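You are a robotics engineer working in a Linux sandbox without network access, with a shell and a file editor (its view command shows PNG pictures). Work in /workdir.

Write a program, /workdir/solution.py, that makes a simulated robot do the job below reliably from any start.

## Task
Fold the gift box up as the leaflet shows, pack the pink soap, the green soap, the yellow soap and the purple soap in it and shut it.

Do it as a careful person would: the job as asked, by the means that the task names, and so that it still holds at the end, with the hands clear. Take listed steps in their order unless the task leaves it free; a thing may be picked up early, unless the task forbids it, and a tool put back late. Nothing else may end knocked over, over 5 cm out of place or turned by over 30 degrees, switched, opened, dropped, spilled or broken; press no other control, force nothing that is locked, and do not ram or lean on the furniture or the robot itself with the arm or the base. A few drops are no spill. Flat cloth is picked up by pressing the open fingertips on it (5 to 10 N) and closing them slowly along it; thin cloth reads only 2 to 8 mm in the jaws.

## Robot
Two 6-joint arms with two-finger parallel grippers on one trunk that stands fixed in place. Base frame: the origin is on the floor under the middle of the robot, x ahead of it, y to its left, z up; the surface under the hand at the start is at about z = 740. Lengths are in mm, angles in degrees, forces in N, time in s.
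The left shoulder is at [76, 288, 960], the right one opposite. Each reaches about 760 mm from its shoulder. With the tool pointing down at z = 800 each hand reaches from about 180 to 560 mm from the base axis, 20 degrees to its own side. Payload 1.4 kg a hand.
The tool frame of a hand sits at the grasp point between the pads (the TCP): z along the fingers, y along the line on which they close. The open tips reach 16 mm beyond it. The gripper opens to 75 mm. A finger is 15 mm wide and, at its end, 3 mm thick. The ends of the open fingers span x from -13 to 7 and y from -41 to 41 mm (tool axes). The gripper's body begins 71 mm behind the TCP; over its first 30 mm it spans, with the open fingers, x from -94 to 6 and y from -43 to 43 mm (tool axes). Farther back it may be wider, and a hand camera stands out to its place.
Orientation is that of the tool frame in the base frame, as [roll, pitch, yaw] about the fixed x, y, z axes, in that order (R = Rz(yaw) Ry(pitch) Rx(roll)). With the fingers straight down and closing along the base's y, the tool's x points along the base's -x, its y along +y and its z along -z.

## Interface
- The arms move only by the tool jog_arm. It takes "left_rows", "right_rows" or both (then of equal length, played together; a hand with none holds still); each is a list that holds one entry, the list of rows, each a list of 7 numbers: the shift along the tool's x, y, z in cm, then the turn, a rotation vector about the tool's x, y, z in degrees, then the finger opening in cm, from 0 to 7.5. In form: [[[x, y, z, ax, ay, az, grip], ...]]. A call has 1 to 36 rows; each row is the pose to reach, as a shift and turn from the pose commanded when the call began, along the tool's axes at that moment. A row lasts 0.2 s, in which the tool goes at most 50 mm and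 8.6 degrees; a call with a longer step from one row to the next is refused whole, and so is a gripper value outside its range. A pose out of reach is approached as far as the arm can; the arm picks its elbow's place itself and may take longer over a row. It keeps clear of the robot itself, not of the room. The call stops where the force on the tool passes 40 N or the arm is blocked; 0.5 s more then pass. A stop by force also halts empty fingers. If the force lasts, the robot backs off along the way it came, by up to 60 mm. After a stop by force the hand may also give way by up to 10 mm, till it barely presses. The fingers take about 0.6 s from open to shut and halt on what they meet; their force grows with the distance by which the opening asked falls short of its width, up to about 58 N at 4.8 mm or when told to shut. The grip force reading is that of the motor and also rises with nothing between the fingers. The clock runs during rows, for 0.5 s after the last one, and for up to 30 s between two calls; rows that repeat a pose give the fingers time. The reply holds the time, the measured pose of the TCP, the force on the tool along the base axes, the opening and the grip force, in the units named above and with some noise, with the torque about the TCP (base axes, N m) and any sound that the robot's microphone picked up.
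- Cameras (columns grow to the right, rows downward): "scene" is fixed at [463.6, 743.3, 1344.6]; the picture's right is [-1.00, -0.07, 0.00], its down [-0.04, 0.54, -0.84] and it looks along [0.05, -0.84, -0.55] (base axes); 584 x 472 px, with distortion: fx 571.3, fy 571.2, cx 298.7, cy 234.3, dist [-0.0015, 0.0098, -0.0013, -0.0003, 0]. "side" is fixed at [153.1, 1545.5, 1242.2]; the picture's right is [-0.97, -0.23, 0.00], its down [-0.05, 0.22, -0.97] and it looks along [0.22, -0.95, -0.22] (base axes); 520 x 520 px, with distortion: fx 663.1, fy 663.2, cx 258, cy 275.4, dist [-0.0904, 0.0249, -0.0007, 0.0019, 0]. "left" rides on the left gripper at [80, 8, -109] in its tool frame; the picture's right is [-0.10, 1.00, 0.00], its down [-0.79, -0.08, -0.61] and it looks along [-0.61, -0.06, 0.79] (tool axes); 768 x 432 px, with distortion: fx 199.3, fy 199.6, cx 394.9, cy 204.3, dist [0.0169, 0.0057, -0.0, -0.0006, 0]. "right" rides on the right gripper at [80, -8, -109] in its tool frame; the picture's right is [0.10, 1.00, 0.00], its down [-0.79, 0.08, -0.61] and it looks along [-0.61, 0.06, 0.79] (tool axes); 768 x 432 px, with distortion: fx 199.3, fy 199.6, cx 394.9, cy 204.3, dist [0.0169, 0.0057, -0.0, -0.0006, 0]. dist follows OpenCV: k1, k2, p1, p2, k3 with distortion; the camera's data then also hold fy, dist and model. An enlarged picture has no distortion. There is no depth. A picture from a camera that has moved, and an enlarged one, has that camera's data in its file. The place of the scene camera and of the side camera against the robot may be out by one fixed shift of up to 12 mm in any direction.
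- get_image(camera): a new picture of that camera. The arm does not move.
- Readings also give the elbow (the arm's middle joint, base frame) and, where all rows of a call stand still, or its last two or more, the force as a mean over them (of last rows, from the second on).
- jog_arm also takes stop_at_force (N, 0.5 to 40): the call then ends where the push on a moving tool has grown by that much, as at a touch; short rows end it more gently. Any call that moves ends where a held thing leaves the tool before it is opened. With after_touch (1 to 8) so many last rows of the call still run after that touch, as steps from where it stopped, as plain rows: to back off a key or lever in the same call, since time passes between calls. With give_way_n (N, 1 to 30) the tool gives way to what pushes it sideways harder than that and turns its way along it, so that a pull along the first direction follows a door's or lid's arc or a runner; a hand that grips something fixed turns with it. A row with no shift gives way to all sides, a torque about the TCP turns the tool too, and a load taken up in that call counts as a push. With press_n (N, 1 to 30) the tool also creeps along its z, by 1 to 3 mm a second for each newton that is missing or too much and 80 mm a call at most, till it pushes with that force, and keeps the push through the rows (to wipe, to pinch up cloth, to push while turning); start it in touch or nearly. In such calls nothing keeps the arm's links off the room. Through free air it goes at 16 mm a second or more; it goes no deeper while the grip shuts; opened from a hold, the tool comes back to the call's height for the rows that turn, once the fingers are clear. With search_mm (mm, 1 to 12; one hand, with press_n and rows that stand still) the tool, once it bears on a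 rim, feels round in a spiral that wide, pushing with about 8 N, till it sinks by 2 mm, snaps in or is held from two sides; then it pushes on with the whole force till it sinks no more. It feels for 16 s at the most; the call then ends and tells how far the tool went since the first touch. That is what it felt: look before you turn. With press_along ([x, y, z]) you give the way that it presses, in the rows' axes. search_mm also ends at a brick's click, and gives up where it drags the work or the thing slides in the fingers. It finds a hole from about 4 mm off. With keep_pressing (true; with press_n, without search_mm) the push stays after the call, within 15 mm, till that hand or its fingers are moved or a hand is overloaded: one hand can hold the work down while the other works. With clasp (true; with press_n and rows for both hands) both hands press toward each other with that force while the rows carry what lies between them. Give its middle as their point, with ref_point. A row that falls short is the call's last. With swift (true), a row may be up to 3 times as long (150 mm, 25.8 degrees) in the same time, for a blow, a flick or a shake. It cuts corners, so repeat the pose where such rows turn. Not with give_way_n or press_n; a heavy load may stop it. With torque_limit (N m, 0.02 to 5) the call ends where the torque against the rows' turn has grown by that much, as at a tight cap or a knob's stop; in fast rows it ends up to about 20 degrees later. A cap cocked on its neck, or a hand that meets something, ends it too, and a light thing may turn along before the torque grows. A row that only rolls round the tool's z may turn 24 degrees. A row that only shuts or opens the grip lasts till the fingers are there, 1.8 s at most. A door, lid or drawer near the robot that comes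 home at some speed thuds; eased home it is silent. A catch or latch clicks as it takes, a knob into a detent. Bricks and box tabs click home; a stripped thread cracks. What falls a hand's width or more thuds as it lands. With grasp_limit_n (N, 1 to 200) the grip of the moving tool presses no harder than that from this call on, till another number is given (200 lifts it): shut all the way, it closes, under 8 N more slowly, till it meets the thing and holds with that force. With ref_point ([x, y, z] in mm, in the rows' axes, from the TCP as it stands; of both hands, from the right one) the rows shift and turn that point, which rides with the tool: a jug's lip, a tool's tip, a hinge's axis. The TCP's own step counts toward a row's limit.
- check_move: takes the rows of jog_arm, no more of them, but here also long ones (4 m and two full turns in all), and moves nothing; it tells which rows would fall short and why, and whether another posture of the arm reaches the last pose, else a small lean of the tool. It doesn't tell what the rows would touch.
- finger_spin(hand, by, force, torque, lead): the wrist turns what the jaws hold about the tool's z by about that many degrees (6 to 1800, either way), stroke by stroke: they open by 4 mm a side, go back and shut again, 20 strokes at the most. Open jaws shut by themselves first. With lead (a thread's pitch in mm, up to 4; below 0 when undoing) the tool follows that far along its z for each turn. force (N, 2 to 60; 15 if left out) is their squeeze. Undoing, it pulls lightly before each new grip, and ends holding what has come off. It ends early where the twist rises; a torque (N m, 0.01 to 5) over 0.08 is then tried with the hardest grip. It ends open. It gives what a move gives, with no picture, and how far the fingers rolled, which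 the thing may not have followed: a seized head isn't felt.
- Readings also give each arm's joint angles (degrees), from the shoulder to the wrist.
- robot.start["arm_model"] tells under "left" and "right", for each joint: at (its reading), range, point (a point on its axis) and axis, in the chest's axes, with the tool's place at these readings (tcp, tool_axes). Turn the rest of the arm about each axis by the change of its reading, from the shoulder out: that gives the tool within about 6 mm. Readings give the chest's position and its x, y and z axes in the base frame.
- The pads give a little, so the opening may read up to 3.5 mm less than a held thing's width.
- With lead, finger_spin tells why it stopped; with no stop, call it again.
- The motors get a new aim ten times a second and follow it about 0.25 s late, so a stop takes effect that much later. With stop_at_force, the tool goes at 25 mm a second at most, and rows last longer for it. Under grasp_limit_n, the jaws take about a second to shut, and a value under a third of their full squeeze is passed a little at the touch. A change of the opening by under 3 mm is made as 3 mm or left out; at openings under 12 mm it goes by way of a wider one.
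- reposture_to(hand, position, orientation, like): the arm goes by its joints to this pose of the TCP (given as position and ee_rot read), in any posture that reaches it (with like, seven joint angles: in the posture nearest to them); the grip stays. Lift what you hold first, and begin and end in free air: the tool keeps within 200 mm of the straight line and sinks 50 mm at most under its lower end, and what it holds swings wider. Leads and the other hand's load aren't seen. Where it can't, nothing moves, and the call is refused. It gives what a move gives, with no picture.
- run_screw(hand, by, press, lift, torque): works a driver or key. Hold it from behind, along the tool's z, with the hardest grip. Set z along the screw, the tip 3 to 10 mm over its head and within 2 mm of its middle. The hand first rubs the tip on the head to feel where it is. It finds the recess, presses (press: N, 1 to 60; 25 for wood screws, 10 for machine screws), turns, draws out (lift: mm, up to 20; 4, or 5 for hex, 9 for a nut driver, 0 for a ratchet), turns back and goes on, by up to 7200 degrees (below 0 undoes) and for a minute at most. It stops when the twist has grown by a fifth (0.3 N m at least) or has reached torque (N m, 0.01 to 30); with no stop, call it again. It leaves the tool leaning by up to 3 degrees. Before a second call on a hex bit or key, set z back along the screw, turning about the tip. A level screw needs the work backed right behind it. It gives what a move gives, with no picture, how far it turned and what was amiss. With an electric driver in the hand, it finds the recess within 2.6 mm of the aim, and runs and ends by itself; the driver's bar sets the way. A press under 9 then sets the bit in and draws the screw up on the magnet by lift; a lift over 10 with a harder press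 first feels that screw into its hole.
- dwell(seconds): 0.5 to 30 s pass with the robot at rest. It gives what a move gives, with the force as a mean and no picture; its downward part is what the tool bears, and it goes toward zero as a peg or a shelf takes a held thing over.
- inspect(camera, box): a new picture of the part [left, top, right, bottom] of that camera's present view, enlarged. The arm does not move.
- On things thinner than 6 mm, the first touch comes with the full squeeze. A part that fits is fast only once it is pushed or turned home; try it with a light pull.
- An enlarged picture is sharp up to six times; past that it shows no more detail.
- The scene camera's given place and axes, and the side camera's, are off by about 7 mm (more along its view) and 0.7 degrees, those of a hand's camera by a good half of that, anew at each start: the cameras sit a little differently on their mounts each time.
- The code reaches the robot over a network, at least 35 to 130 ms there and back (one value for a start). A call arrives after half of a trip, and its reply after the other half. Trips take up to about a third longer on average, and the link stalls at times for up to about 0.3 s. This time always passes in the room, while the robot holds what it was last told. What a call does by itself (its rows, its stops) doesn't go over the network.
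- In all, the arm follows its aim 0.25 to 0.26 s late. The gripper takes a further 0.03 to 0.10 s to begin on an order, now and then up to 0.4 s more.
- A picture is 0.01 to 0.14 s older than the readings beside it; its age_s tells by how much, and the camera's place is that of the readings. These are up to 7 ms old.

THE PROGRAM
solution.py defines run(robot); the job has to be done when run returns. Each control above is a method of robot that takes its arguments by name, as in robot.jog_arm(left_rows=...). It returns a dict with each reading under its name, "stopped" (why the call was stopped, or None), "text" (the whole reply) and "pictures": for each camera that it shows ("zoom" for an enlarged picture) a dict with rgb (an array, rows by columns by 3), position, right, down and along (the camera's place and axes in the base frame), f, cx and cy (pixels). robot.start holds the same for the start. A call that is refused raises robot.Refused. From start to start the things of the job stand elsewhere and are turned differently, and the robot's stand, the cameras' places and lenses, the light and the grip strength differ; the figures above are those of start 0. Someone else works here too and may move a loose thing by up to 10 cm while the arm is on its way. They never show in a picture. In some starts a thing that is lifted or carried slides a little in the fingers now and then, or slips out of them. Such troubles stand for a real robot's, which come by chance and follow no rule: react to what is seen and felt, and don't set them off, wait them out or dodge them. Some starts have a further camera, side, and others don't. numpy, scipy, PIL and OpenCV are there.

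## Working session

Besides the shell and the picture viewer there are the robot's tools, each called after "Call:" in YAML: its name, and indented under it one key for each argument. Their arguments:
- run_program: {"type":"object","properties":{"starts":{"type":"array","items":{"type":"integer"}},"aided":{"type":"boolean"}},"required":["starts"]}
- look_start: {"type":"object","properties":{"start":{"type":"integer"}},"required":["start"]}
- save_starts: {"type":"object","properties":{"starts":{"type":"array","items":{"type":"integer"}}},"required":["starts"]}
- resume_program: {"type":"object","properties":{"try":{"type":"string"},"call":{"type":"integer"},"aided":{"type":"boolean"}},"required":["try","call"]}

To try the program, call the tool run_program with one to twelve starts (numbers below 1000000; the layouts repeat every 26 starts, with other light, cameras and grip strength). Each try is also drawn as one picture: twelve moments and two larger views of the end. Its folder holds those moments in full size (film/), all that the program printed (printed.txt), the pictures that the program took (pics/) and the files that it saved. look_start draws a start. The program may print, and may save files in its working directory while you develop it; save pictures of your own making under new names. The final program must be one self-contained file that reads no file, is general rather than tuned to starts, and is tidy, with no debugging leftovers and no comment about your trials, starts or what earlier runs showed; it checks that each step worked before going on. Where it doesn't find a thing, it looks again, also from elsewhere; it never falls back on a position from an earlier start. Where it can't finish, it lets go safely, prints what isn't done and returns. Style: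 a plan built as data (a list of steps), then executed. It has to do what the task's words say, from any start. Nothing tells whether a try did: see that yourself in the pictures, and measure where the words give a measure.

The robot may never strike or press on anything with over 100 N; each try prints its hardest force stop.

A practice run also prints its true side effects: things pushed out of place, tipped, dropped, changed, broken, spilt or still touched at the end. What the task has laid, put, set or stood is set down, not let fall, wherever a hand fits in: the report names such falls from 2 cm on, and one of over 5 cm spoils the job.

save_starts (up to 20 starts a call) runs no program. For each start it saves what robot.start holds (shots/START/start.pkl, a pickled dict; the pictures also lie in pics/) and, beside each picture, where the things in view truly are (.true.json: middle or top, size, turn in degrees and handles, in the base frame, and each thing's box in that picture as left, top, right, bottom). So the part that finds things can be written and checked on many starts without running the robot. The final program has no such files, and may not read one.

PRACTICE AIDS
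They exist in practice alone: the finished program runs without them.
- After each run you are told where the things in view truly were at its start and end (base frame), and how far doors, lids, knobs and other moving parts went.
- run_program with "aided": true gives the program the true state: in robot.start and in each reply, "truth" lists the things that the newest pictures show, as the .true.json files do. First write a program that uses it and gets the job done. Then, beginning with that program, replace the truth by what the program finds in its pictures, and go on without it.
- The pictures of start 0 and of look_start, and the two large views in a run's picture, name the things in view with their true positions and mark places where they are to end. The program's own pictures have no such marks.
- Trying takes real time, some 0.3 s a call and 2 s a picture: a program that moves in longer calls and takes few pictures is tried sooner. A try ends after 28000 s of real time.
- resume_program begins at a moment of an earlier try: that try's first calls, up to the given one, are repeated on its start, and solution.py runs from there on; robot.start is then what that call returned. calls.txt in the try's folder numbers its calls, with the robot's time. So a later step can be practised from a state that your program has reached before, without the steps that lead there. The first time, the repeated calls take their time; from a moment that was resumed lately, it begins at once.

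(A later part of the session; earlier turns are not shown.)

```bash
cd /workdir && cat src/f_work.py src/g_planner.py
```

```text
# ---------------------------------------------------------------- looking and getting about

FLAT = dict.fromkeys(NAMES, 0.0)
ROUGH, CALIBRATED = (12, 3.0), (1.5, 0.2)  # the slack of a hand's camera
PARKING = [vec(out, *reach, lean, roll) for out in (-60, -40, -22)  # joint angles
           for reach in ((10, 92, 68), (-14, 118, 66)) for lean in (90, 115)
           for roll in range(-90, 91, 45)]


class Sighting:
    """Where a hand's camera was seen to be against the blank, and what the joints read."""

    def __init__(self, arm, view, pose, information):
        self.arm, self.joints = arm, arm.joints
        self.eye, self.axes, self.pose = view.eye, view.axes, pose
        spread = np.linalg.inv(information + np.eye(6) / 100) + np.diag([0.4] * 3 + [0.01] * 3)
        self.whiten = np.linalg.inv(np.linalg.cholesky(spread))

    def miss(self, pose):
        """By how many standard deviations the arm's model misses it if the blank lies so."""
        eye, axes = self.arm.true_camera(self.joints)
        (origin, turn), (seen_origin, seen_turn) = placement(pose), placement(self.pose)
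        back = seen_turn @ turn.T
        return self.whiten @ np.r_[seen_origin + back @ (eye - origin) - self.eye,
                                   rotation_vector(back @ axes @ self.axes.T)]


class Workplace(Body):
    """The robot, with what it knows of the box and the table."""

    def __init__(self, robot):
        super().__init__(robot)
        pictures = robot.start['pictures']
        self.lenses = {name: {**picture, 'rgb': picture['rgb'][..., :0]}
                       for name, picture in pictures.items()}
        self.scene, self.scene_slack = camera_pose(pictures['scene']), (7, 0.7)
        self.hand_slack = ROUGH
        self.box = self.table = None
        self.soaps = {}  # where the top of each soap was last seen
        self.packed = {}  # where in the box frame those lie that are packed
        self.borrowed = {}  # from where an arm has taken the soap that it holds
        self.parked = set()
        self.tries, self.setbacks = Counter(), Counter()

    def camera(self, arm=None, aim=None):
        """The scene camera, or an arm's camera as it stands or would stand at an aim."""
        if not arm:
            return Camera(self.lenses['scene'], *self.scene)
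        joints = arm.joints_at(aim)[0] if aim else arm.joints
        return Camera(self.lenses[arm.name], *arm.true_camera(joints))

    def view(self, arm=None, points=None):
        """A picture from an arm's or the scene camera, framing some points if it sees them."""
        camera = self.camera(arm)
        balls = np.vstack([each.balls(each.actual().but(gap=each.gap)) for each in self.arms])
        low, high = ZERO[:2], camera.size
        if points is not None:
            pixels = camera.pixels(points[camera.sees(points, balls)])
            if len(pixels) < 0.08 * len(points):
                return None
            margin = 15 + 0.12 * np.ptp(pixels, axis=0).max()
            low, high = np.maximum(pixels.min(0) - margin, 0), np.minimum(pixels.max(0) + margin, high)
        reply = self.robot.inspect(camera=arm.name if arm else 'scene',
                                   box=[int(edge) for edge in (*low, *high)])
        picture = reply['pictures']['zoom']
        if arm:
            view = View(picture, *arm.true_camera(arm.joints_behind(picture)), balls, self.hand_slack)
        else:
            view = View(picture, *self.scene, balls, self.scene_slack)
        dev.view(self, view, arm, picture, balls)  #D
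        return view

    def views(self, points=None):
        return [view for arm in (None, *self.arms) if (view := self.view(arm, points))]

    def clearance(self, arm, aim):
        """How far an arm at an aim stays from the other, its limits, the box and all around."""
        other, balls = self.other(arm), arm.balls(aim)
        gaps = [apart(balls, other.balls(other.aim)), 8 * (arm.spare(aim) + 2)]
        if self.table:
            gaps.append(self.table.clearance(balls[:, :3], balls[:, 3]).min())
            gaps.append(apart(balls, np.pad(self.box.points(), ((0, 0), (0, 1)))))
        return min(gaps)

    def travel(self, arm, goal):
        """Take a hand through free air to a goal, as clear of everything as its ends allow."""
        def clearance(way):
            halves = [start.toward(end, 0.5) for start, end in zip(way[:-2], way[1:-1])]
            return min(self.clearance(arm, aim) for aim in way[:-1] + halves)

        options = []
        for height in (60, 85, 120, 160, 210, 260):
            way = arm.arc(goal, height)
            options.append((clearance(way), way))
            if options[-1][0] > 20:
                break
        room, way = max(options, key=lambda option: option[0])
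        if room < min(0, self.clearance(arm, arm.aim), self.clearance(arm, goal)) - 6:
            raise Setback(f'the {arm.name} hand has no free way')
        self.parked.discard(arm.name)
        self.move({arm: way + [goal]}, step=40, turn=7.5)

    def park(self, *arms):
        """Put arms aside where they hide least from the scene camera and see most themselves."""
        points = self.box.points() if self.box else MAP[45:75:4, 90:150:4].reshape(-1, 3)

        def merit(arm, aim):
            balls = arm.balls(aim)
            return (2 * self.camera().sees(points, balls).mean()
                    + self.camera(arm, aim).sees(points, balls).mean()
                    + min(self.clearance(arm, aim), 40) / 10)

        def headroom(arm):
            other = self.other(arm)
            return apart(arm.balls(arm.aim.shifted(80 * UP)), other.balls(other.aim))

        for arm in sorted(arms, key=headroom, reverse=True):
            if arm.name not in self.parked:
                self.travel(arm, max(map(arm.aim_at, PARKING), key=lambda aim: merit(arm, aim)))
                self.parked.add(arm.name)

    def withdraw(self):
        """Let go of whatever the hands touch and put the arms aside, as far as that goes."""
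        for arm in self.arms:
            with suppress(Setback):
                self.put_back(arm)
            with suppress(Setback):
                if self.table and arm.name not in self.parked:
                    self.let_go(arm, min(75, arm.gap + 25))
        for arm in self.arms * 2:
            with suppress(Setback):
                self.park(arm)

    def viewpoints(self, arm, points, count, seed=0):
        """Unlike poses from which a hand's camera sees the points well, in a short round."""
        poses = []
        for values in np.random.default_rng(seed).uniform(
                [280, -250, 805, 0, 0, 0], [580, 450, 920, 360, 35, 360], (2000, 6)):
            aim = Aim(values[:3], leaning(*values[3:]), 75)
            if arm.spare(aim) > 8 and self.clearance(arm, aim) > 35:
                camera = self.camera(arm, aim)
                seen = camera.sees(points, arm.balls(aim)).mean()
                poses.append((seen - norm(camera.eye - points.mean(0)) / 700, arm.joints_at(aim)[0]))
        poses = [joints for _, joints in sorted(poses, key=lambda pose: -pose[0])[:6 * count]]
        chosen = [arm.joints]
        for _ in range(min(count, len(poses))):
            distances = norm((np.array(poses)[:, None] - chosen) * [2, 1.5, 1.5, 1.5, 1.5, 0.5])
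            chosen.append(poses.pop(distances.min(1).argmax()))
        here, aims = chosen.pop(0), []
        while chosen:
            here = chosen.pop(abs(np.array(chosen) - here).max(1).argmin())
            aims.append(arm.aim_at(here))
        return aims

    def look_from_elsewhere(self, points, seed):
        arm = min(self.arms, key=lambda arm: norm(arm.base - points.mean(0)))
        self.park(self.other(arm))
        for aim in self.viewpoints(arm, points, 1, seed):
            self.travel(arm, aim)

    def look(self, *loose, moving_on=True):
        """Bring the box's model up to date; loose lists the folds that it may now have.

        If the pictures leave doubt, the hands make room and look from other sides.
        """
        for attempt in range(5):
            views = self.views(self.box.points() if attempt < 2 else None)
            box, sure = tracked(self.box, views, loose)
            if not sure and attempt > 1:
                box, sure = tracked(searched(self.box.angles, views)[0], views, loose)
            dev.looked(self, box, sure, views, loose)  #D
            if sure or not moving_on:
                self.box = box
                return sure
            if attempt == 0:
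                self.park(*self.arms)
            else:
                self.look_from_elsewhere(self.box.points(), attempt)
        raise Stuck('the box cannot be made out')

    def spot_soaps(self, middle, reach):
        """Note the soaps that show round a place, as the nearest camera sees them."""
        found = {}
        for view in sorted(self.views(square(middle, reach, 10).reshape(-1, 3)),
                           key=lambda view: -norm(view.eye[:2] - middle[:2])):
            found.update(soaps_in(view, middle, reach))
        origin, axes = placement(self.box.pose)
        for colour, top in found.items():
            self.soaps[colour], self.packed[colour] = top, ((top - origin) @ axes)[:2]
            if (abs(self.packed[colour] - [0, 3]) > [57, 31]).any():
                del self.packed[colour]
        dev.spotted(self, found)  #D
        return found

    def find_soap(self, colour):
        """Look for a soap where it last was, then all over the table, then from elsewhere."""
        tiles = MAP[25:125:25, 25:175:25].reshape(-1, 3)
        tiles = tiles[self.table.footing(tiles) > -60]
        in_box = placement(self.box.pose)[0]
        last = self.soaps.get(colour, in_box)
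        for attempt, target in enumerate([last, in_box, *tiles[::2]]):
            places = [(last, 55), *((tile, 110) for tile in tiles[norm(tiles - last).argsort()])]
            if any(colour in self.spot_soaps(*place) for place in places):
                return
            self.look_from_elsewhere(square(target, 70, 10).reshape(-1, 3), attempt)
        raise Stuck(f'the {colour} soap is nowhere to be seen')

    def holds_soap(self, arm):
        return arm.name in self.borrowed and abs(arm.gap - 2 * SOAP_RADIUS) < 7

    def take_up(self, arm, aim):
        self.borrowed[arm.name] = aim
        arm.aim = aim
        self.move({arm: [aim] * 6}, grasp_limit_n=14)
        dev.soap('gripped', self, arm)  #D
        self.move({arm: [arm.lifted(aim, 65)]})
        if not self.holds_soap(arm):
            raise Setback('there is no soap between the fingers')

    def set_down(self, arm, aim):
        self.move({arm: [aim.shifted(UP * 12)]})
        self.move({arm: [aim] * 2}, step=5)
        dev.soap('lowered', self, arm)  #D
        del self.borrowed[arm.name]
        self.move({arm: [aim.but(gap=RELEASING)] * 2}, grasp_limit_n=200)
        self.move({arm: [arm.lifted(arm.aim, 85)]})

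    def put_back(self, arm):
        """Set a soap that is still in the hand down where it came from."""
        if self.holds_soap(arm):
            aim = self.borrowed[arm.name]
            arm.aim = arm.aim.but(point=arm.actual(TIP).point, at=TIP, gap=HOLDING)
            self.travel(arm, arm.lifted(aim, 60))
            self.set_down(arm, aim)
        self.borrowed.pop(arm.name, None)

    def survey(self):
        """Find the flat blank and chart the table around it."""
        views = self.views()
        box, _ = refined(searched(FLAT, views)[0], views, COARSE)
        due, shown = support(box, views)
        if shown.sum() < max(100, 0.5 * due.sum()):
            self.parked.clear()
            self.park(*self.arms)
            raise Setback('the blank is not in sight')
        self.box, self.table = box, Table(views, box)

    def sightings(self, arm, views):
        """Look at the blank from many sides; each view gives the camera's place against it."""
        found = []
        for aim in self.viewpoints(arm, self.box.points(), 12):
            try:
                self.travel(arm, aim)
            except Setback:
                continue
            view = self.view(arm)
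            swivel(view, self.box)
            box, information = refined(self.box, [view], COARSE)
            due, shown = support(box, [view])
            if shown.sum() > max(80, 0.65 * due.sum()):
                found.append(Sighting(arm, view, box.pose, information))
                views.append(view)
        self.park(arm)
        if len(found) < 6:
            raise Setback(f'the {arm.name} camera saw the blank too seldom')
        return found

    def calibrate(self):
        """Find the errors of both arms and of the scene camera from pictures of the blank."""
        def misses(values):
            for arm, errors in zip(self.arms, values[3:].reshape(2, 4, 6)):
                arm.offset, arm.sag, arm.mount, arm.foot = USUAL_ERRORS + ERROR_SPREAD * errors
            pose = self.box.pose + values[:3]
            return np.r_[values[3:], np.ravel([sighting.miss(pose) for sighting in found])]

        self.survey()
        self.park(*self.arms)
        views = []
        found = self.sightings(self.arms[0], views) + self.sightings(self.arms[1], views)
        values = least_squares(misses, np.zeros(51), loss='soft_l1', f_scale=2).x
        good = norm(misses(values)[48:].reshape(-1, 6)) < 6
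        dev.log('calibrated', self.box.pose + values[:3] - dev.truth_pose(), len(found), np.sort(norm(misses(values)[48:].reshape(-1, 6)))[[len(found) // 2, -3, -2, -1]], 'worst', abs(values[3:]).max(), abs(values[3:]).argmax())  #D
        found = list(itertools.compress(found, good))
        values = least_squares(misses, values).x
        misses(values)
        for arm in self.arms:
            arm.aim = arm.actual()
        if np.count_nonzero(~good) > 2:
            raise Setback('the blank has moved meanwhile')
        self.box, self.hand_slack = Box(self.box.pose + values[:3], FLAT), CALIBRATED
        for view, sighting in zip(itertools.compress(views, good), found):
            view.eye, view.axes = sighting.arm.true_camera(sighting.joints)
        self.calibrate_scene()
        self.table = Table([*itertools.compress(views, good), *self.views()], self.box)

    def get_ready(self):
        for _ in range(3):
            with suppress(Setback):
                return self.calibrate()
        raise Stuck('the blank cannot be made out')

    def calibrate_scene(self):
        view = self.view(None, self.box.points())
        if view:
            refined(self.box, [view], COARSE, pose_slack=0.01)
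            due, shown = support(self.box, [view])
            dev.log('scene', view.eye - self.scene[0], due.sum(), shown.sum())  #D
            if shown.sum() > max(150, 0.6 * due.sum()):
                self.scene, self.scene_slack = (view.eye, view.axes), (1.0, 0.05)


# ---------------------------------------------------------------- choosing how and where

DOABLE, FAIR, GOOD = 3.0, 4.5, 8.0  # the rating that will do, and those the box is moved for
GRID = np.stack(np.mgrid[260:661:20, -140:421:20, -180:180:10], -1).astype(float)
NEW_GRIP = 300.0  # taking hold of the box counts as much as sliding it this far


@dataclass(frozen=True, eq=False)
class Way:
    """How a hand could do its part of a step.

    aims are its most telling poses in the box frame, the first of them in free air.
    From detail the step makes all the others. Unless an arm is named, either may do it.
    """
    cost: float
    aims: list
    detail: tuple
    arm: Arm = None


class Hand:
    """An arm that does its part of a step, with aims given in the box frame."""

    def __init__(self, work, arm, way):
        self.work, self.arm, self.way = work, arm, way
        self.frame = placement(work.box.pose)

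    def placed(self, aims):
        return [aim.placed(*self.frame) for aim in aims]

    def follow(self, *aims, **options):
        self.work.move({self.arm: self.placed(aims)}, **options)

    def follow_with(self, other, others_aims, *aims, **options):
        ways = {self.arm: self.placed(aims), other.arm: other.placed(others_aims)}
        self.work.move(ways, **options)

    def tie(self, aim, turn=False):
        """Move the frame so that the hand is at this aim just where it has got to."""
        actual = self.arm.actual(aim.at)
        axes = actual.axes @ aim.axes.T if turn else self.frame[1]
        self.frame = actual.point - axes @ aim.point, axes
        self.arm.aim = actual if turn else actual.but(axes=self.arm.aim.axes)

    def press(self, aim):
        """Land gently on something and then take up the aim's force."""
        light = aim.but(force=aim.force * 3 / norm(aim.force), torque=ZERO)
        self.follow(aim.unloaded().shifted(-2 * light.force), aim.unloaded(), light, light, aim, step=15)

    def grasp(self, aim):
        """Take a wall of the box between the fingers."""
        self.follow(aim.but(gap=self.arm.aim.gap))
        self.follow(*[aim] * 4, grasp_limit_n=45)

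    def let_go(self, gap=30.0):
        self.work.let_go(self.arm, gap)


def rating(work, arm, way, poses):
    """How well a way suits an arm with the box at each of some poses."""
    values = np.full(len(poses), COMFORT)
    for aim in way.aims[::-1]:
        alive = np.flatnonzero(values > 0)
        if alive.size:
            origin, axes = placement(poses[alive])
            balls = placed_balls(aim)
            middles = origin[:, None] + balls[:, :3] @ np.swapaxes(axes, 1, 2)
            margins = [values[alive], arm.spare(aim.placed(origin, axes)),
                       work.table.clearance(middles, balls[:, 3]).min(1) / 2]
            if aim.force[2] < 0:
                margins.append(work.table.footing(middles[:, :2]).min(1) + 8)
            values[alive] = np.min(margins, axis=0)
    return values


def clear_ways(box, ways):
    """The ways on which the hand's body comes up to the box without touching it."""
    points = np.pad(Box(ZERO, box.angles).points() - UP * TABLE, ((0, 0), (0, 1)))
    return [way for way in ways
            if all(apart(placed_balls(aim)[6:], points) > 0 for aim in way.aims[:2])]


def castings(work, step):
    """Each choice of arms for a step, as a list of (arm, the ways of its part)."""
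    for parts in step.options(work):
        parts = [clear_ways(work.box, ways) for ways in parts]
        for arms in itertools.permutations(work.arms, len(parts)):
            own = [[way for way in ways if way.arm in (None, arm)] for arm, ways in zip(arms, parts)]
            if all(own):
                yield list(zip(arms, own))


def best_ways(work, step, pose, least):
    """The best list of (arm, way) for a step with the box at a pose, or None."""
    best, best_value = None, -np.inf
    for casting in castings(work, step):
        ranked = []
        for arm, ways in casting:
            rated = [(value - way.cost, arm, way) for way in ways
                     if (value := rating(work, arm, way, pose[None])[0]) >= least]
            ranked.append([(value, (arm, way), np.vstack([
                arm.balls(aim.placed(*placement(pose))) for aim in way.aims]))
                for value, arm, way in sorted(rated, key=lambda entry: -entry[0])[:16]])
        for entries in itertools.product(*ranked):
            values, choice, balls = zip(*entries)
            if sum(values) + 10 <= best_value:
                continue
            room = min(apart(*balls) / 2, 20) if len(balls) == 2 else 20
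            if room >= least and sum(values) + room / 2 > best_value:
                best, best_value = choice, sum(values) + room / 2
    return best


def suitability(work, step, poses, least):
    """At which poses of the box each hand of a step has a way that is rated so well."""
    suited = np.zeros(len(poses), bool)
    for casting in castings(work, step):
        alive = ~suited
        if len(casting) == 2:
            alive &= casting[0][0].side * cos_sin(poses[:, 2])[0] > 0.2
        for arm, ways in casting:
            wanting = alive.copy()
            for way in sorted(ways, key=lambda way: way.cost)[:40]:
                wanting[wanting] = rating(work, arm, way, poses[wanting]) < least
            alive &= ~wanting
        suited |= alive
    return suited


def tolls(work, poses, start):
    """What it costs to slide the box through each pose; infinite where it must not be."""
    points = Box(ZERO, work.box.angles).points()[::4] - UP * TABLE
    origins, axes = placement(poses)
    points = origins[:, None] + points @ np.swapaxes(axes, 1, 2)
    room = work.table.clearance(points).min(1)
    footing = np.minimum(work.table.footing(origins), work.table.footing(points.mean(1)) + 10)
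    overhang = (work.table.footing(points) < 0).mean(1)
    allowed = (room >= min(10, room[start])) & (footing >= min(45, footing[start]))
    return np.where(allowed, 1 + np.maximum(30 - room, 0) / 6 + 4 * overhang, np.inf)


def slides(toll, turning):
    """All slides between neighbouring poses of the grid: from, to and at what cost."""
    index = np.arange(toll.size).reshape(GRID.shape[:3])
    padded = np.pad(index, ((1, 1), (1, 1), (0, 0)), mode='edge')
    edges = []
    for step in itertools.product((-1, 0, 1), (-1, 0, 1), (-1, 0, 1) if turning else (0,)):
        target = np.roll(padded, step, (0, 1, 2))[1:-1, 1:-1].ravel()
        cost = (toll + toll[target]) / 2 * (norm(vec(20, 20, 22) * step) + 1)
        edges.append(np.c_[index.ravel(), target, cost][np.isfinite(cost)])
    return np.unique(np.vstack(edges), axis=0).T


def first_leg(work, steps, later, mover, least):
    """Find the best place for one of some steps and for later ones, and the first hold on the way.

    Gives the arm, its way and the poses through which it is to slide the box, or None.
    """
    poses = GRID.reshape(-1, 3)
    start = norm(poses - vec(*work.box.pose[:2], wrapped(work.box.pose[2]))).argmin()
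    poses = poses + work.box.pose - poses[start]
    toll = tolls(work, poses, start)
    allowed = np.flatnonzero(np.isfinite(toll))
    sources, targets, costs = slides(toll, mover.turning)
    holds = [(arm, way) for (arm, ways), in castings(work, mover) for way in ways]
    edges = []
    for layer, (arm, way) in enumerate(holds, 1):
        rated = np.zeros(len(poses))
        rated[allowed] = rating(work, arm, way, poses[allowed])
        held = np.flatnonzero((rated > least) | (rated > DOABLE) & (norm(poses - poses[start]) < 40))
        inside = np.isin(sources, held) & np.isin(targets, held)
        shift = layer * len(poses)
        price = NEW_GRIP / 2 + 8 * (way.cost + COMFORT - rated[held])
        edges += [np.c_[sources + shift, targets + shift, costs][inside], np.c_[held, held + shift, price]]
    sources, targets, costs = np.vstack(edges).T
    size = (len(holds) + 1) * len(poses)
    graph = sparse.csr_matrix((costs, (sources.astype(int), targets.astype(int))), (size, size))
    costs, before = dijkstra(graph, False, start, True)
    goals = np.flatnonzero(np.isfinite(costs[:len(poses)]) & (costs[:len(poses)] > 0))
    count = np.zeros(len(poses))
    count[goals] = sum(suitability(work, step, poses[goals], least).astype(int) for step in steps)
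    goals = np.flatnonzero(count)
    count[goals] += sum(0.7 * suitability(work, step, poses[goals], least) for step in later)
    around = ndimage.uniform_filter(count.reshape(GRID.shape[:3]), 3, mode=('nearest', 'nearest', 'wrap'))
    values = costs[goals] + 100 * toll[goals] - NEW_GRIP * around.ravel()[goals]
    refused = []
    for goal in goals[values.argsort()]:
        if len(refused) > 25 or any(norm(poses[goal] - pose) < 35 for pose in refused):
            continue
        if any(best_ways(work, step, poses[goal], least) for step in steps):
            path = [goal]
            while path[0] != start:
                path.insert(0, before[path[0]])
            leg = np.array(list(itertools.takewhile(lambda node: node >= len(poses), path[1:])))
            dev.log('  route to', poses[goal], 'holds', sum(node < len(poses) for node in path) - 1, 'suits', count[goal], 'of', len(goals), 'refused', len(refused))  #D
            return *holds[leg[0] // len(poses) - 1], poses[leg % len(poses)]
        refused.append(poses[goal])
    return None
```

```bash
cd /workdir && sed -n 1,400p src/h_folding.py
```

```text
# ---------------------------------------------------------------- the steps of the folding

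# Points on the outside of two closed fingers, from their end; the first four are its corners.
NIB = np.array([(x, side * (2.5 + 0.18 * back), -back) for back in range(0, 48, 3)
                for side in (-1, 1) for x in (-6 - 0.85 * back, 6)])
TILTS = list(itertools.product((90, 270), range(-30, 31, 10)))  # (closing, tilt) for leaning()


def sign_of(name):
    return 1 if name.startswith('right') else -1


def curl_of(box):
    return box.angles['wall top'] + box.angles['inner wall']


def is_rolled(box):
    return box.angles['front wall'] > 80 and curl_of(box) > 160


def contact(angles, name, place, axes):
    """With closed fingers ending by a place on a panel, the point of them that touches it."""
    nib = NIB @ axes.T @ panel_frame(angles, name)[0]
    on_panel = panel_at(nib + vec(*place, 0)) == INDEX[name]
    on_panel[:4] = True
    return nib[on_panel][nib[on_panel, 2].argmax()]


def touching(angles, name, place, axes, push=0.0, off=0.0):
    """Closed fingers that push on the outside of a panel, or keep so far off it."""
    turn, origin = panel_frame(angles, name)
    depth = CARD / 2 + off + contact(angles, name, place, axes)[2]
    return Aim(origin + turn @ vec(*place, -depth), axes, force=push * turn[:, 2])


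def standing(point, axes, push=0.0):
    """Closed fingers that press down on a level spot."""
    return Aim(point - UP * (NIB[:4] @ axes[2]).min(), axes, force=-UP * push)


def above(aim, height):
    return aim.unloaded().shifted(UP * height)


def front_grip(x, closing, tilt):
    """Fingers shut on the rolled front wall."""
    return Aim(vec(x, -58.3, 22), leaning(0, 0, closing, tilt))


def side_grip(side, along, tilt, flip, angle=88.0):
    """Fingers shut on a side that stands at an angle."""
    axes, origin = panel_frame({side: angle}, side)
    c, s = cos_sin(tilt)
    fingers = axes @ vec(-sign_of(side) * c, s, 0)
    point = origin + axes @ vec(112 * sign_of(side), along, 0)
    return Aim(point, tool_axes(fingers, axes[:, 2])).flipped(flip)


def side_ways(box, side, along=0, tilts=(0, -15, 15, -30, 30), more=lambda grip: []):
    ways = []
    for tilt, flip in itertools.product(tilts, (False, True)):
        detail = side, along, tilt, flip
        grip = side_grip(*detail, box.angles[side]).but(gap=35)
        aims = [grip.drawn_back(45), grip, *more(side_grip(*detail))]
        ways.append(Way(0.1 * abs(tilt - tilts[0]), aims, detail))
    return ways


def take_side(work, hand):
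    """Grip a side and stand it upright."""
    hand.grasp(side_grip(*hand.way.detail, work.box.angles[hand.way.detail[0]]))
    grip = side_grip(*hand.way.detail)
    hand.follow(grip)
    if hand.arm.gap > 7:
        raise Setback('the side is not between the fingers')
    return grip


class Step:
    """A step of the plan.

    done() tells whether it still needs doing. options() lists how it could be done, each
    as the ways of one hand, or of a hand before and a hand behind the box. act() does it
    with the hands at the first aims of their ways, and leaves them clear of the box.
    loose has lists of the folds that the box may have afterwards, whether it works or not.
    """
    loose = ()
    most_tries = 5
    in_turn = False  # whether the later steps of its stage have to wait for it

    def prepare(self, work):
        """Find out what options() needs to know."""

    def fetch(self, work, *hands):
        """Take up what the hands are to bring to the box."""

    def check(self, work):
        """See what has come of a try."""
        work.look(*self.loose)


@dataclass(frozen=True, eq=False)
class Slide(Step):
    """Slide the box through some poses, by a side if one stands and else by pressing on it."""
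    turning: bool
    poses: np.ndarray = None

    def options(self, work):
        if self.turning:
            return [([way for side in ('left side', 'right side') if work.box.angles[side] > 55
                      for way in side_ways(work.box, side)],)]
        tips = [standing(vec(0, along, CARD), leaning(toward, 15, closing), 8)
                for along in (25,) for toward in range(0, 360, 90) for closing in range(0, 360, 90)]
        return [([Way(0, [above(tip, 30), tip], (tip,)) for tip in tips],)]

    def act(self, work, hand):
        shifts = np.unwrap(self.poses - self.poses[0], period=360, axis=0)
        shifts[1:-1] = (shifts[:-2] + shifts[1:-1] + shifts[2:]) / 3
        poses = work.box.pose + shifts
        if self.turning:
            grip = take_side(work, hand)
            way = [grip.placed(*placement(pose)) for pose in poses]
        else:
            tip, = hand.way.detail
            hand.press(tip)
            way = []
            for pose, heading in zip(poses, np.gradient(poses, axis=0)):
                aim = tip.placed(*placement(pose))
                way.append(aim.but(force=aim.force + 4.4 * heading / norm(heading)))
        work.move({hand.arm: way})
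        work.box = Box(poses[-1], work.box.angles)
        hand.let_go(30 if self.turning else 0)


@dataclass(frozen=True)
class Pinch(Step):
    """Crease a panel that hangs on one which lies on the table.

    One fingertip pins the lying panel while the other pushes the edge in and up. Card
    springs back, so this takes several strokes; the last folds it as far as `over`.
    """
    name: str
    along: float
    length: float
    squeeze: float
    over: float
    rest: float
    most_tries = 10

    def __str__(self):
        return f'fold the {self.name} up'

    @property
    def loose(self):
        return [any_angle(self.name)]

    def done(self, work):
        return work.box.angles[self.name] >= self.rest

    def aim(self, flip, inset, lean, gap, press=0.0, outer=0.0, told=None, inward=0.0):
        """The inner tip on the card, inset from the crease, and the outer raised by the lean."""
        _, crease, axis, _ = PANELS[self.name]
        out = np.cross(UP, axis)
        c, s = cos_sin(lean)
        return Aim(crease + Y * self.along - out * inset + UP * CARD,
                   tool_axes(out * s - UP * c, out * c + UP * s), told or gap, TIP - Y * gap / 2,
                   -UP * (press + outer) - out * inward,
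                   np.cross(out * gap, -UP * outer) / 1000).flipped(flip)

    def stance(self, angle):
        """How far out and how high the panel's edge is, and where the inner tip goes."""
        c, s = cos_sin(angle)
        out = max(self.length * c, 0) + CARD / 2 * s
        return out, self.length * s, min(69 - out, self.length + 16)

    def forces(self, effort=1.0):
        """Squeeze, press on the inner tip and push toward it."""
        squeeze = self.squeeze * effort
        return squeeze, 10 + 1.08 * squeeze, 0.36 * squeeze

    def folding(self, flip, inset, angle):
        """The outer tip on the face of the panel, which is folded over to an angle."""
        _, press, inward = self.forces()
        c, s = cos_sin(angle)
        radius = min(28, 0.45 * inset + 3)
        x, z = inset + radius * c + CARD / 2 * s, radius * s - CARD / 2 * (1 + c)
        gap = np.hypot(x, z)
        return self.aim(flip, inset, np.degrees(np.arctan2(z, x)), gap, 0.8 * press,
                        told=gap - 2, inward=inward / 2)

    def options(self, work):
        _, height, inset = self.stance(work.box.angles[self.name])
        _, press, inward = self.forces()
        ways = []
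        for flip in (False, True):
            aims = [self.aim(flip, inset, lean, 75, press, inward=inward) for lean in (-2, 22)]
            last = self.folding(flip, max(inset, self.stance(55)[2]), 125)
            ways.append(Way(0, [above(aims[0], height + 15), *aims, last], (flip,)))
        return [(ways,)]

    def act(self, work, hand):
        def aim(*values, **more):
            return self.aim(*hand.way.detail, inset, *values, **more)

        def spanning(lean):
            c, s = cos_sin(lean)
            gap = inset * c + np.sqrt(max(0, self.length ** 2 - (height + inset * s + CARD / 2) ** 2))
            return aim(lean, gap, press, told=gap - 15, inward=inward)

        before = work.box.angles[self.name]
        out, height, inset = self.stance(before)
        squeeze, press, inward = self.forces((1, 1.15, 0.9, 1.3)[work.setbacks[self] % 4])
        hand.press(aim(-2, 75, 9, 9))
        dev.note('down', hand)  #D
        hand.tie(aim(-2, 75), turn=True)
        if before < 40:
            hand.follow(aim(-2, 75, press, 3), *[aim(-2, 72, press, 3, 60, inward)] * 3,
                        grasp_limit_n=squeeze + 2)
            dev.note('squeezed', hand, (self.name,))  #D
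            gap = min(75, hand.arm.gap + 1.5)
            inset = gap - out
            hand.tie(aim(-2, gap))
            hand.follow(*map(spanning, np.linspace(0, 22, 12)), grasp_limit_n=squeeze)
            if before > 14:
                gap = (inset + 4) / cos_sin(22)[0]
                hand.follow(aim(22, gap, press, told=gap - 2, inward=inward), step=4)
        else:
            upright = aim(8, inset + 8, 0.8 * press, told=inset + 6, inward=inward / 2)
            over = [self.folding(*hand.way.detail, inset, angle)
                    for angle in np.linspace(min(115, self.over), self.over, 5)]
            hand.follow(upright, *over, grasp_limit_n=16, step=6)
        work.wait(3)
        dev.note('held', hand, (self.name,))  #D
        hand.tie(aim(21, hand.arm.gap))
        hand.follow(aim(21, 75, 0.6 * press), grasp_limit_n=200, step=4)
        hand.tie(aim(21, 75))
        hand.follow(aim(21, 75), above(aim(10, 75), 65), step=25)


@dataclass(frozen=True)
class Ear(Step):
    """Sweep an ear in as far as `over` with closed fingers while the other hand holds the box.

    That bends a free side out, so the fingers then push it upright again.
    """
    name: str
    over: float
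    rest: float

    def __str__(self):
        return f'fold the {self.name} in'

    @property
    def side(self):
        return PANELS[self.name][0]

    @property
    def loose(self):
        return [any_angle(self.name)]

    @property
    def end(self):
        return -1 if 'front' in self.name else 1

    def done(self, work):
        return work.box.angles[self.name] >= self.rest and work.box.angles[self.side] >= 72

    def spot(self, box, angle):
        """The folds at which the ear is met at an angle, and the place on it to push."""
        side = np.interp(angle, [0, 10, 90, 150, 165], [box.angles[self.side], 84, 82, 76, 71])
        place = (sign_of(self.name) * np.interp(angle, [30, 120], [104, 114]),
                 self.end * np.interp(angle, [0, 70], [110 - 2 * self.end, 100]))
        return {self.name: angle, self.side: 87 if is_rolled(box) else side}, self.name, place

    def sweep(self, box, axes, count):
        begin = box.angles[self.name]
        aims = [touching(*self.spot(box, angle), axes) for angle in np.linspace(begin, self.over, count)]
        near = touching(*self.spot(box, begin), axes, off=10)
        return [above(near, 50), near, *aims]

    def nudge(self, box, axes):
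        upright = touching({self.side: 94}, self.side, (124 * sign_of(self.name), 25 * self.end), axes, 3)
        near = upright.unloaded().shifted(vec(42 * sign_of(self.name), 0, -5))
        return [] if is_rolled(box) else [near, upright]

    def leverage(self, box, axes, angle):
        """How much a push tips the side over for what it folds the ear."""
        angles, name, place = self.spot(box, angle)
        angles[self.side] = 87 if angle < 90 else angles[self.side]
        x, y = abs(contact(angles, name, place, axes)[:2] + place)
        return (x - 86.5) / (y - 58)

    def options(self, work):
        box, sweeps = work.box, []
        for toward, lean, closing in itertools.product(range(0, 360, 45), (12, 24), range(0, 360, 45)):
            axes = leaning(toward, lean, closing)
            early, later, last = (self.leverage(box, axes, angle) for angle in (5, 25, self.over))
            cost = 8 * last + 0.1 * lean + (0 if is_rolled(box) else 25 * max(early, later))
            sweeps.append((cost, axes))
        least = min(cost for cost, _ in sweeps)
        sweeps = [Way(cost - least, self.sweep(box, axes, 3) + self.nudge(box, axes), (axes,))
                  for cost, axes in sweeps if cost < least + 9]
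        return [(sweeps, self.holds(box))[::-self.end]]

    def holds(self, box):
        """The ways to pin the far end of the blank, or to grip the front wall once it is rolled."""
        if is_rolled(box):
            grips = [front_grip(-50 * sign_of(self.name), *detail) for detail in TILTS]
            return [Way(0.1 * abs(tilt), [grip.but(gap=35).drawn_back(50), grip], (grip,))
                    for grip, (_, tilt) in zip(grips, TILTS)]
        ways = []
        for off, lean, closing in itertools.product((-40, 0, 40), (10, 25), range(0, 360, 45)):
            pin = standing(vec(0, -128 * self.end, CARD), leaning(off - 90 * self.end, lean, closing), 20)
            ways.append(Way(0.03 * abs(off), [above(pin, 30), pin], (pin,)))
        return ways

    def act(self, work, *hands):
        sweeper, holder = hands[::-self.end]
        (axes,), (hold,) = sweeper.way.detail, holder.way.detail
        (holder.grasp if is_rolled(work.box) else holder.press)(hold)
        if work.box.angles[self.name] < self.rest:
            aims = self.sweep(work.box, axes, 14)
            sweeper.follow(*aims[:2], step=15)
            sweeper.follow(*aims[2:4], step=5)
            sweeper.follow(*aims[4:])
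            work.wait(3)
            dev.note('swept', sweeper, (self.name, self.side))  #D
            back = [touching(*self.spot(work.box, angle), axes) for angle in np.linspace(self.over, 80, 8)]
            sweeper.follow(*back, above(back[-1], 50))
            work.box = work.box.bent({self.name: 0.66 * (self.over - 25)})
        if nudge := self.nudge(work.box, axes):
            near, upright = nudge
            sweeper.follow(above(near, 30), near)
            sweeper.follow(upright, upright, step=6)
            dev.note('nudged', sweeper, (self.name, self.side))  #D
            sweeper.follow(near, above(near, 30))
            work.box = work.box.bent({self.side: 79.0})
        holder.let_go(holder.way.aims[0].gap)


def roll_folds(wall, curl):
    top = min(max(curl / 2, curl - 11), 90)
    return {'front wall': wall, 'wall top': top, 'inner wall': curl - top}


def raising(x, closing, tilt, wall, off=0.0):
    """Closed fingers that push the front wall up to an angle by the far end of its card."""
    axes = leaning(-90, np.interp(wall, [20, 60], [40, 30]), closing, tilt)
    push = 0 if off else np.interp(wall, [70, 80, 91], [2.5, 3, 5.5])
    return touching(roll_folds(wall, 4 if off else 22), 'inner wall', (x, -146), axes, push, off)


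def front_options(box, aims_of, offsets, lift):
    """The ways of a hand at the front wall, offset toward a side, and of one that holds that."""
    options = []
    for side in ('left side', 'right side'):
        ways = []
        for x, (closing, tilt) in itertools.product(offsets, TILTS):
            detail = x * sign_of(side), closing, tilt
            ways.append(Way(0.1 * abs(tilt) + 0.05 * abs(x), aims_of(*detail), detail))
        options.append((ways, side_ways(box, side, 22, (-30, -15, 0),
                                        lambda grip: [above(grip, lift), grip.but(force=-20 * UP)])))
    return options


class FrontWall(Step):
    """Raise the front wall.

    The hand behind lifts the box by a side, so that the other can get a fingertip under
    the card, and then holds it down.
    """
    loose = [[{'front wall': wall, 'wall top': top, 'inner wall': inner}
              for wall in np.arange(2, 91, 8.0)
              for top, inner in ((3, 3), (25, 10), (50, 12), (55, 38), (46, 62), (80, 99))]]

    def __str__(self):
        return 'raise the front wall'

    def done(self, work):
        return work.box.angles['front wall'] > 35

    @staticmethod
    def under(x, closing, tilt):
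        low = leaning(-90, 40, closing, tilt)
        return [Aim(vec(x, -183, 10), low), Aim(vec(x, -153, 9), low), Aim(vec(x, -149, 14), low, force=Y + UP)]

    def options(self, work):
        def aims(*detail):
            low = self.under(*detail)[0]
            return [above(low, 40), low, raising(*detail, 50), raising(*detail, 91)]

        return front_options(work.box, aims, (15, 45), 38)

    def act(self, work, lifter, holder):
        detail = lifter.way.detail
        under = self.under(*detail)
        grip = take_side(work, holder)
        holder.follow(above(grip, 38))
```

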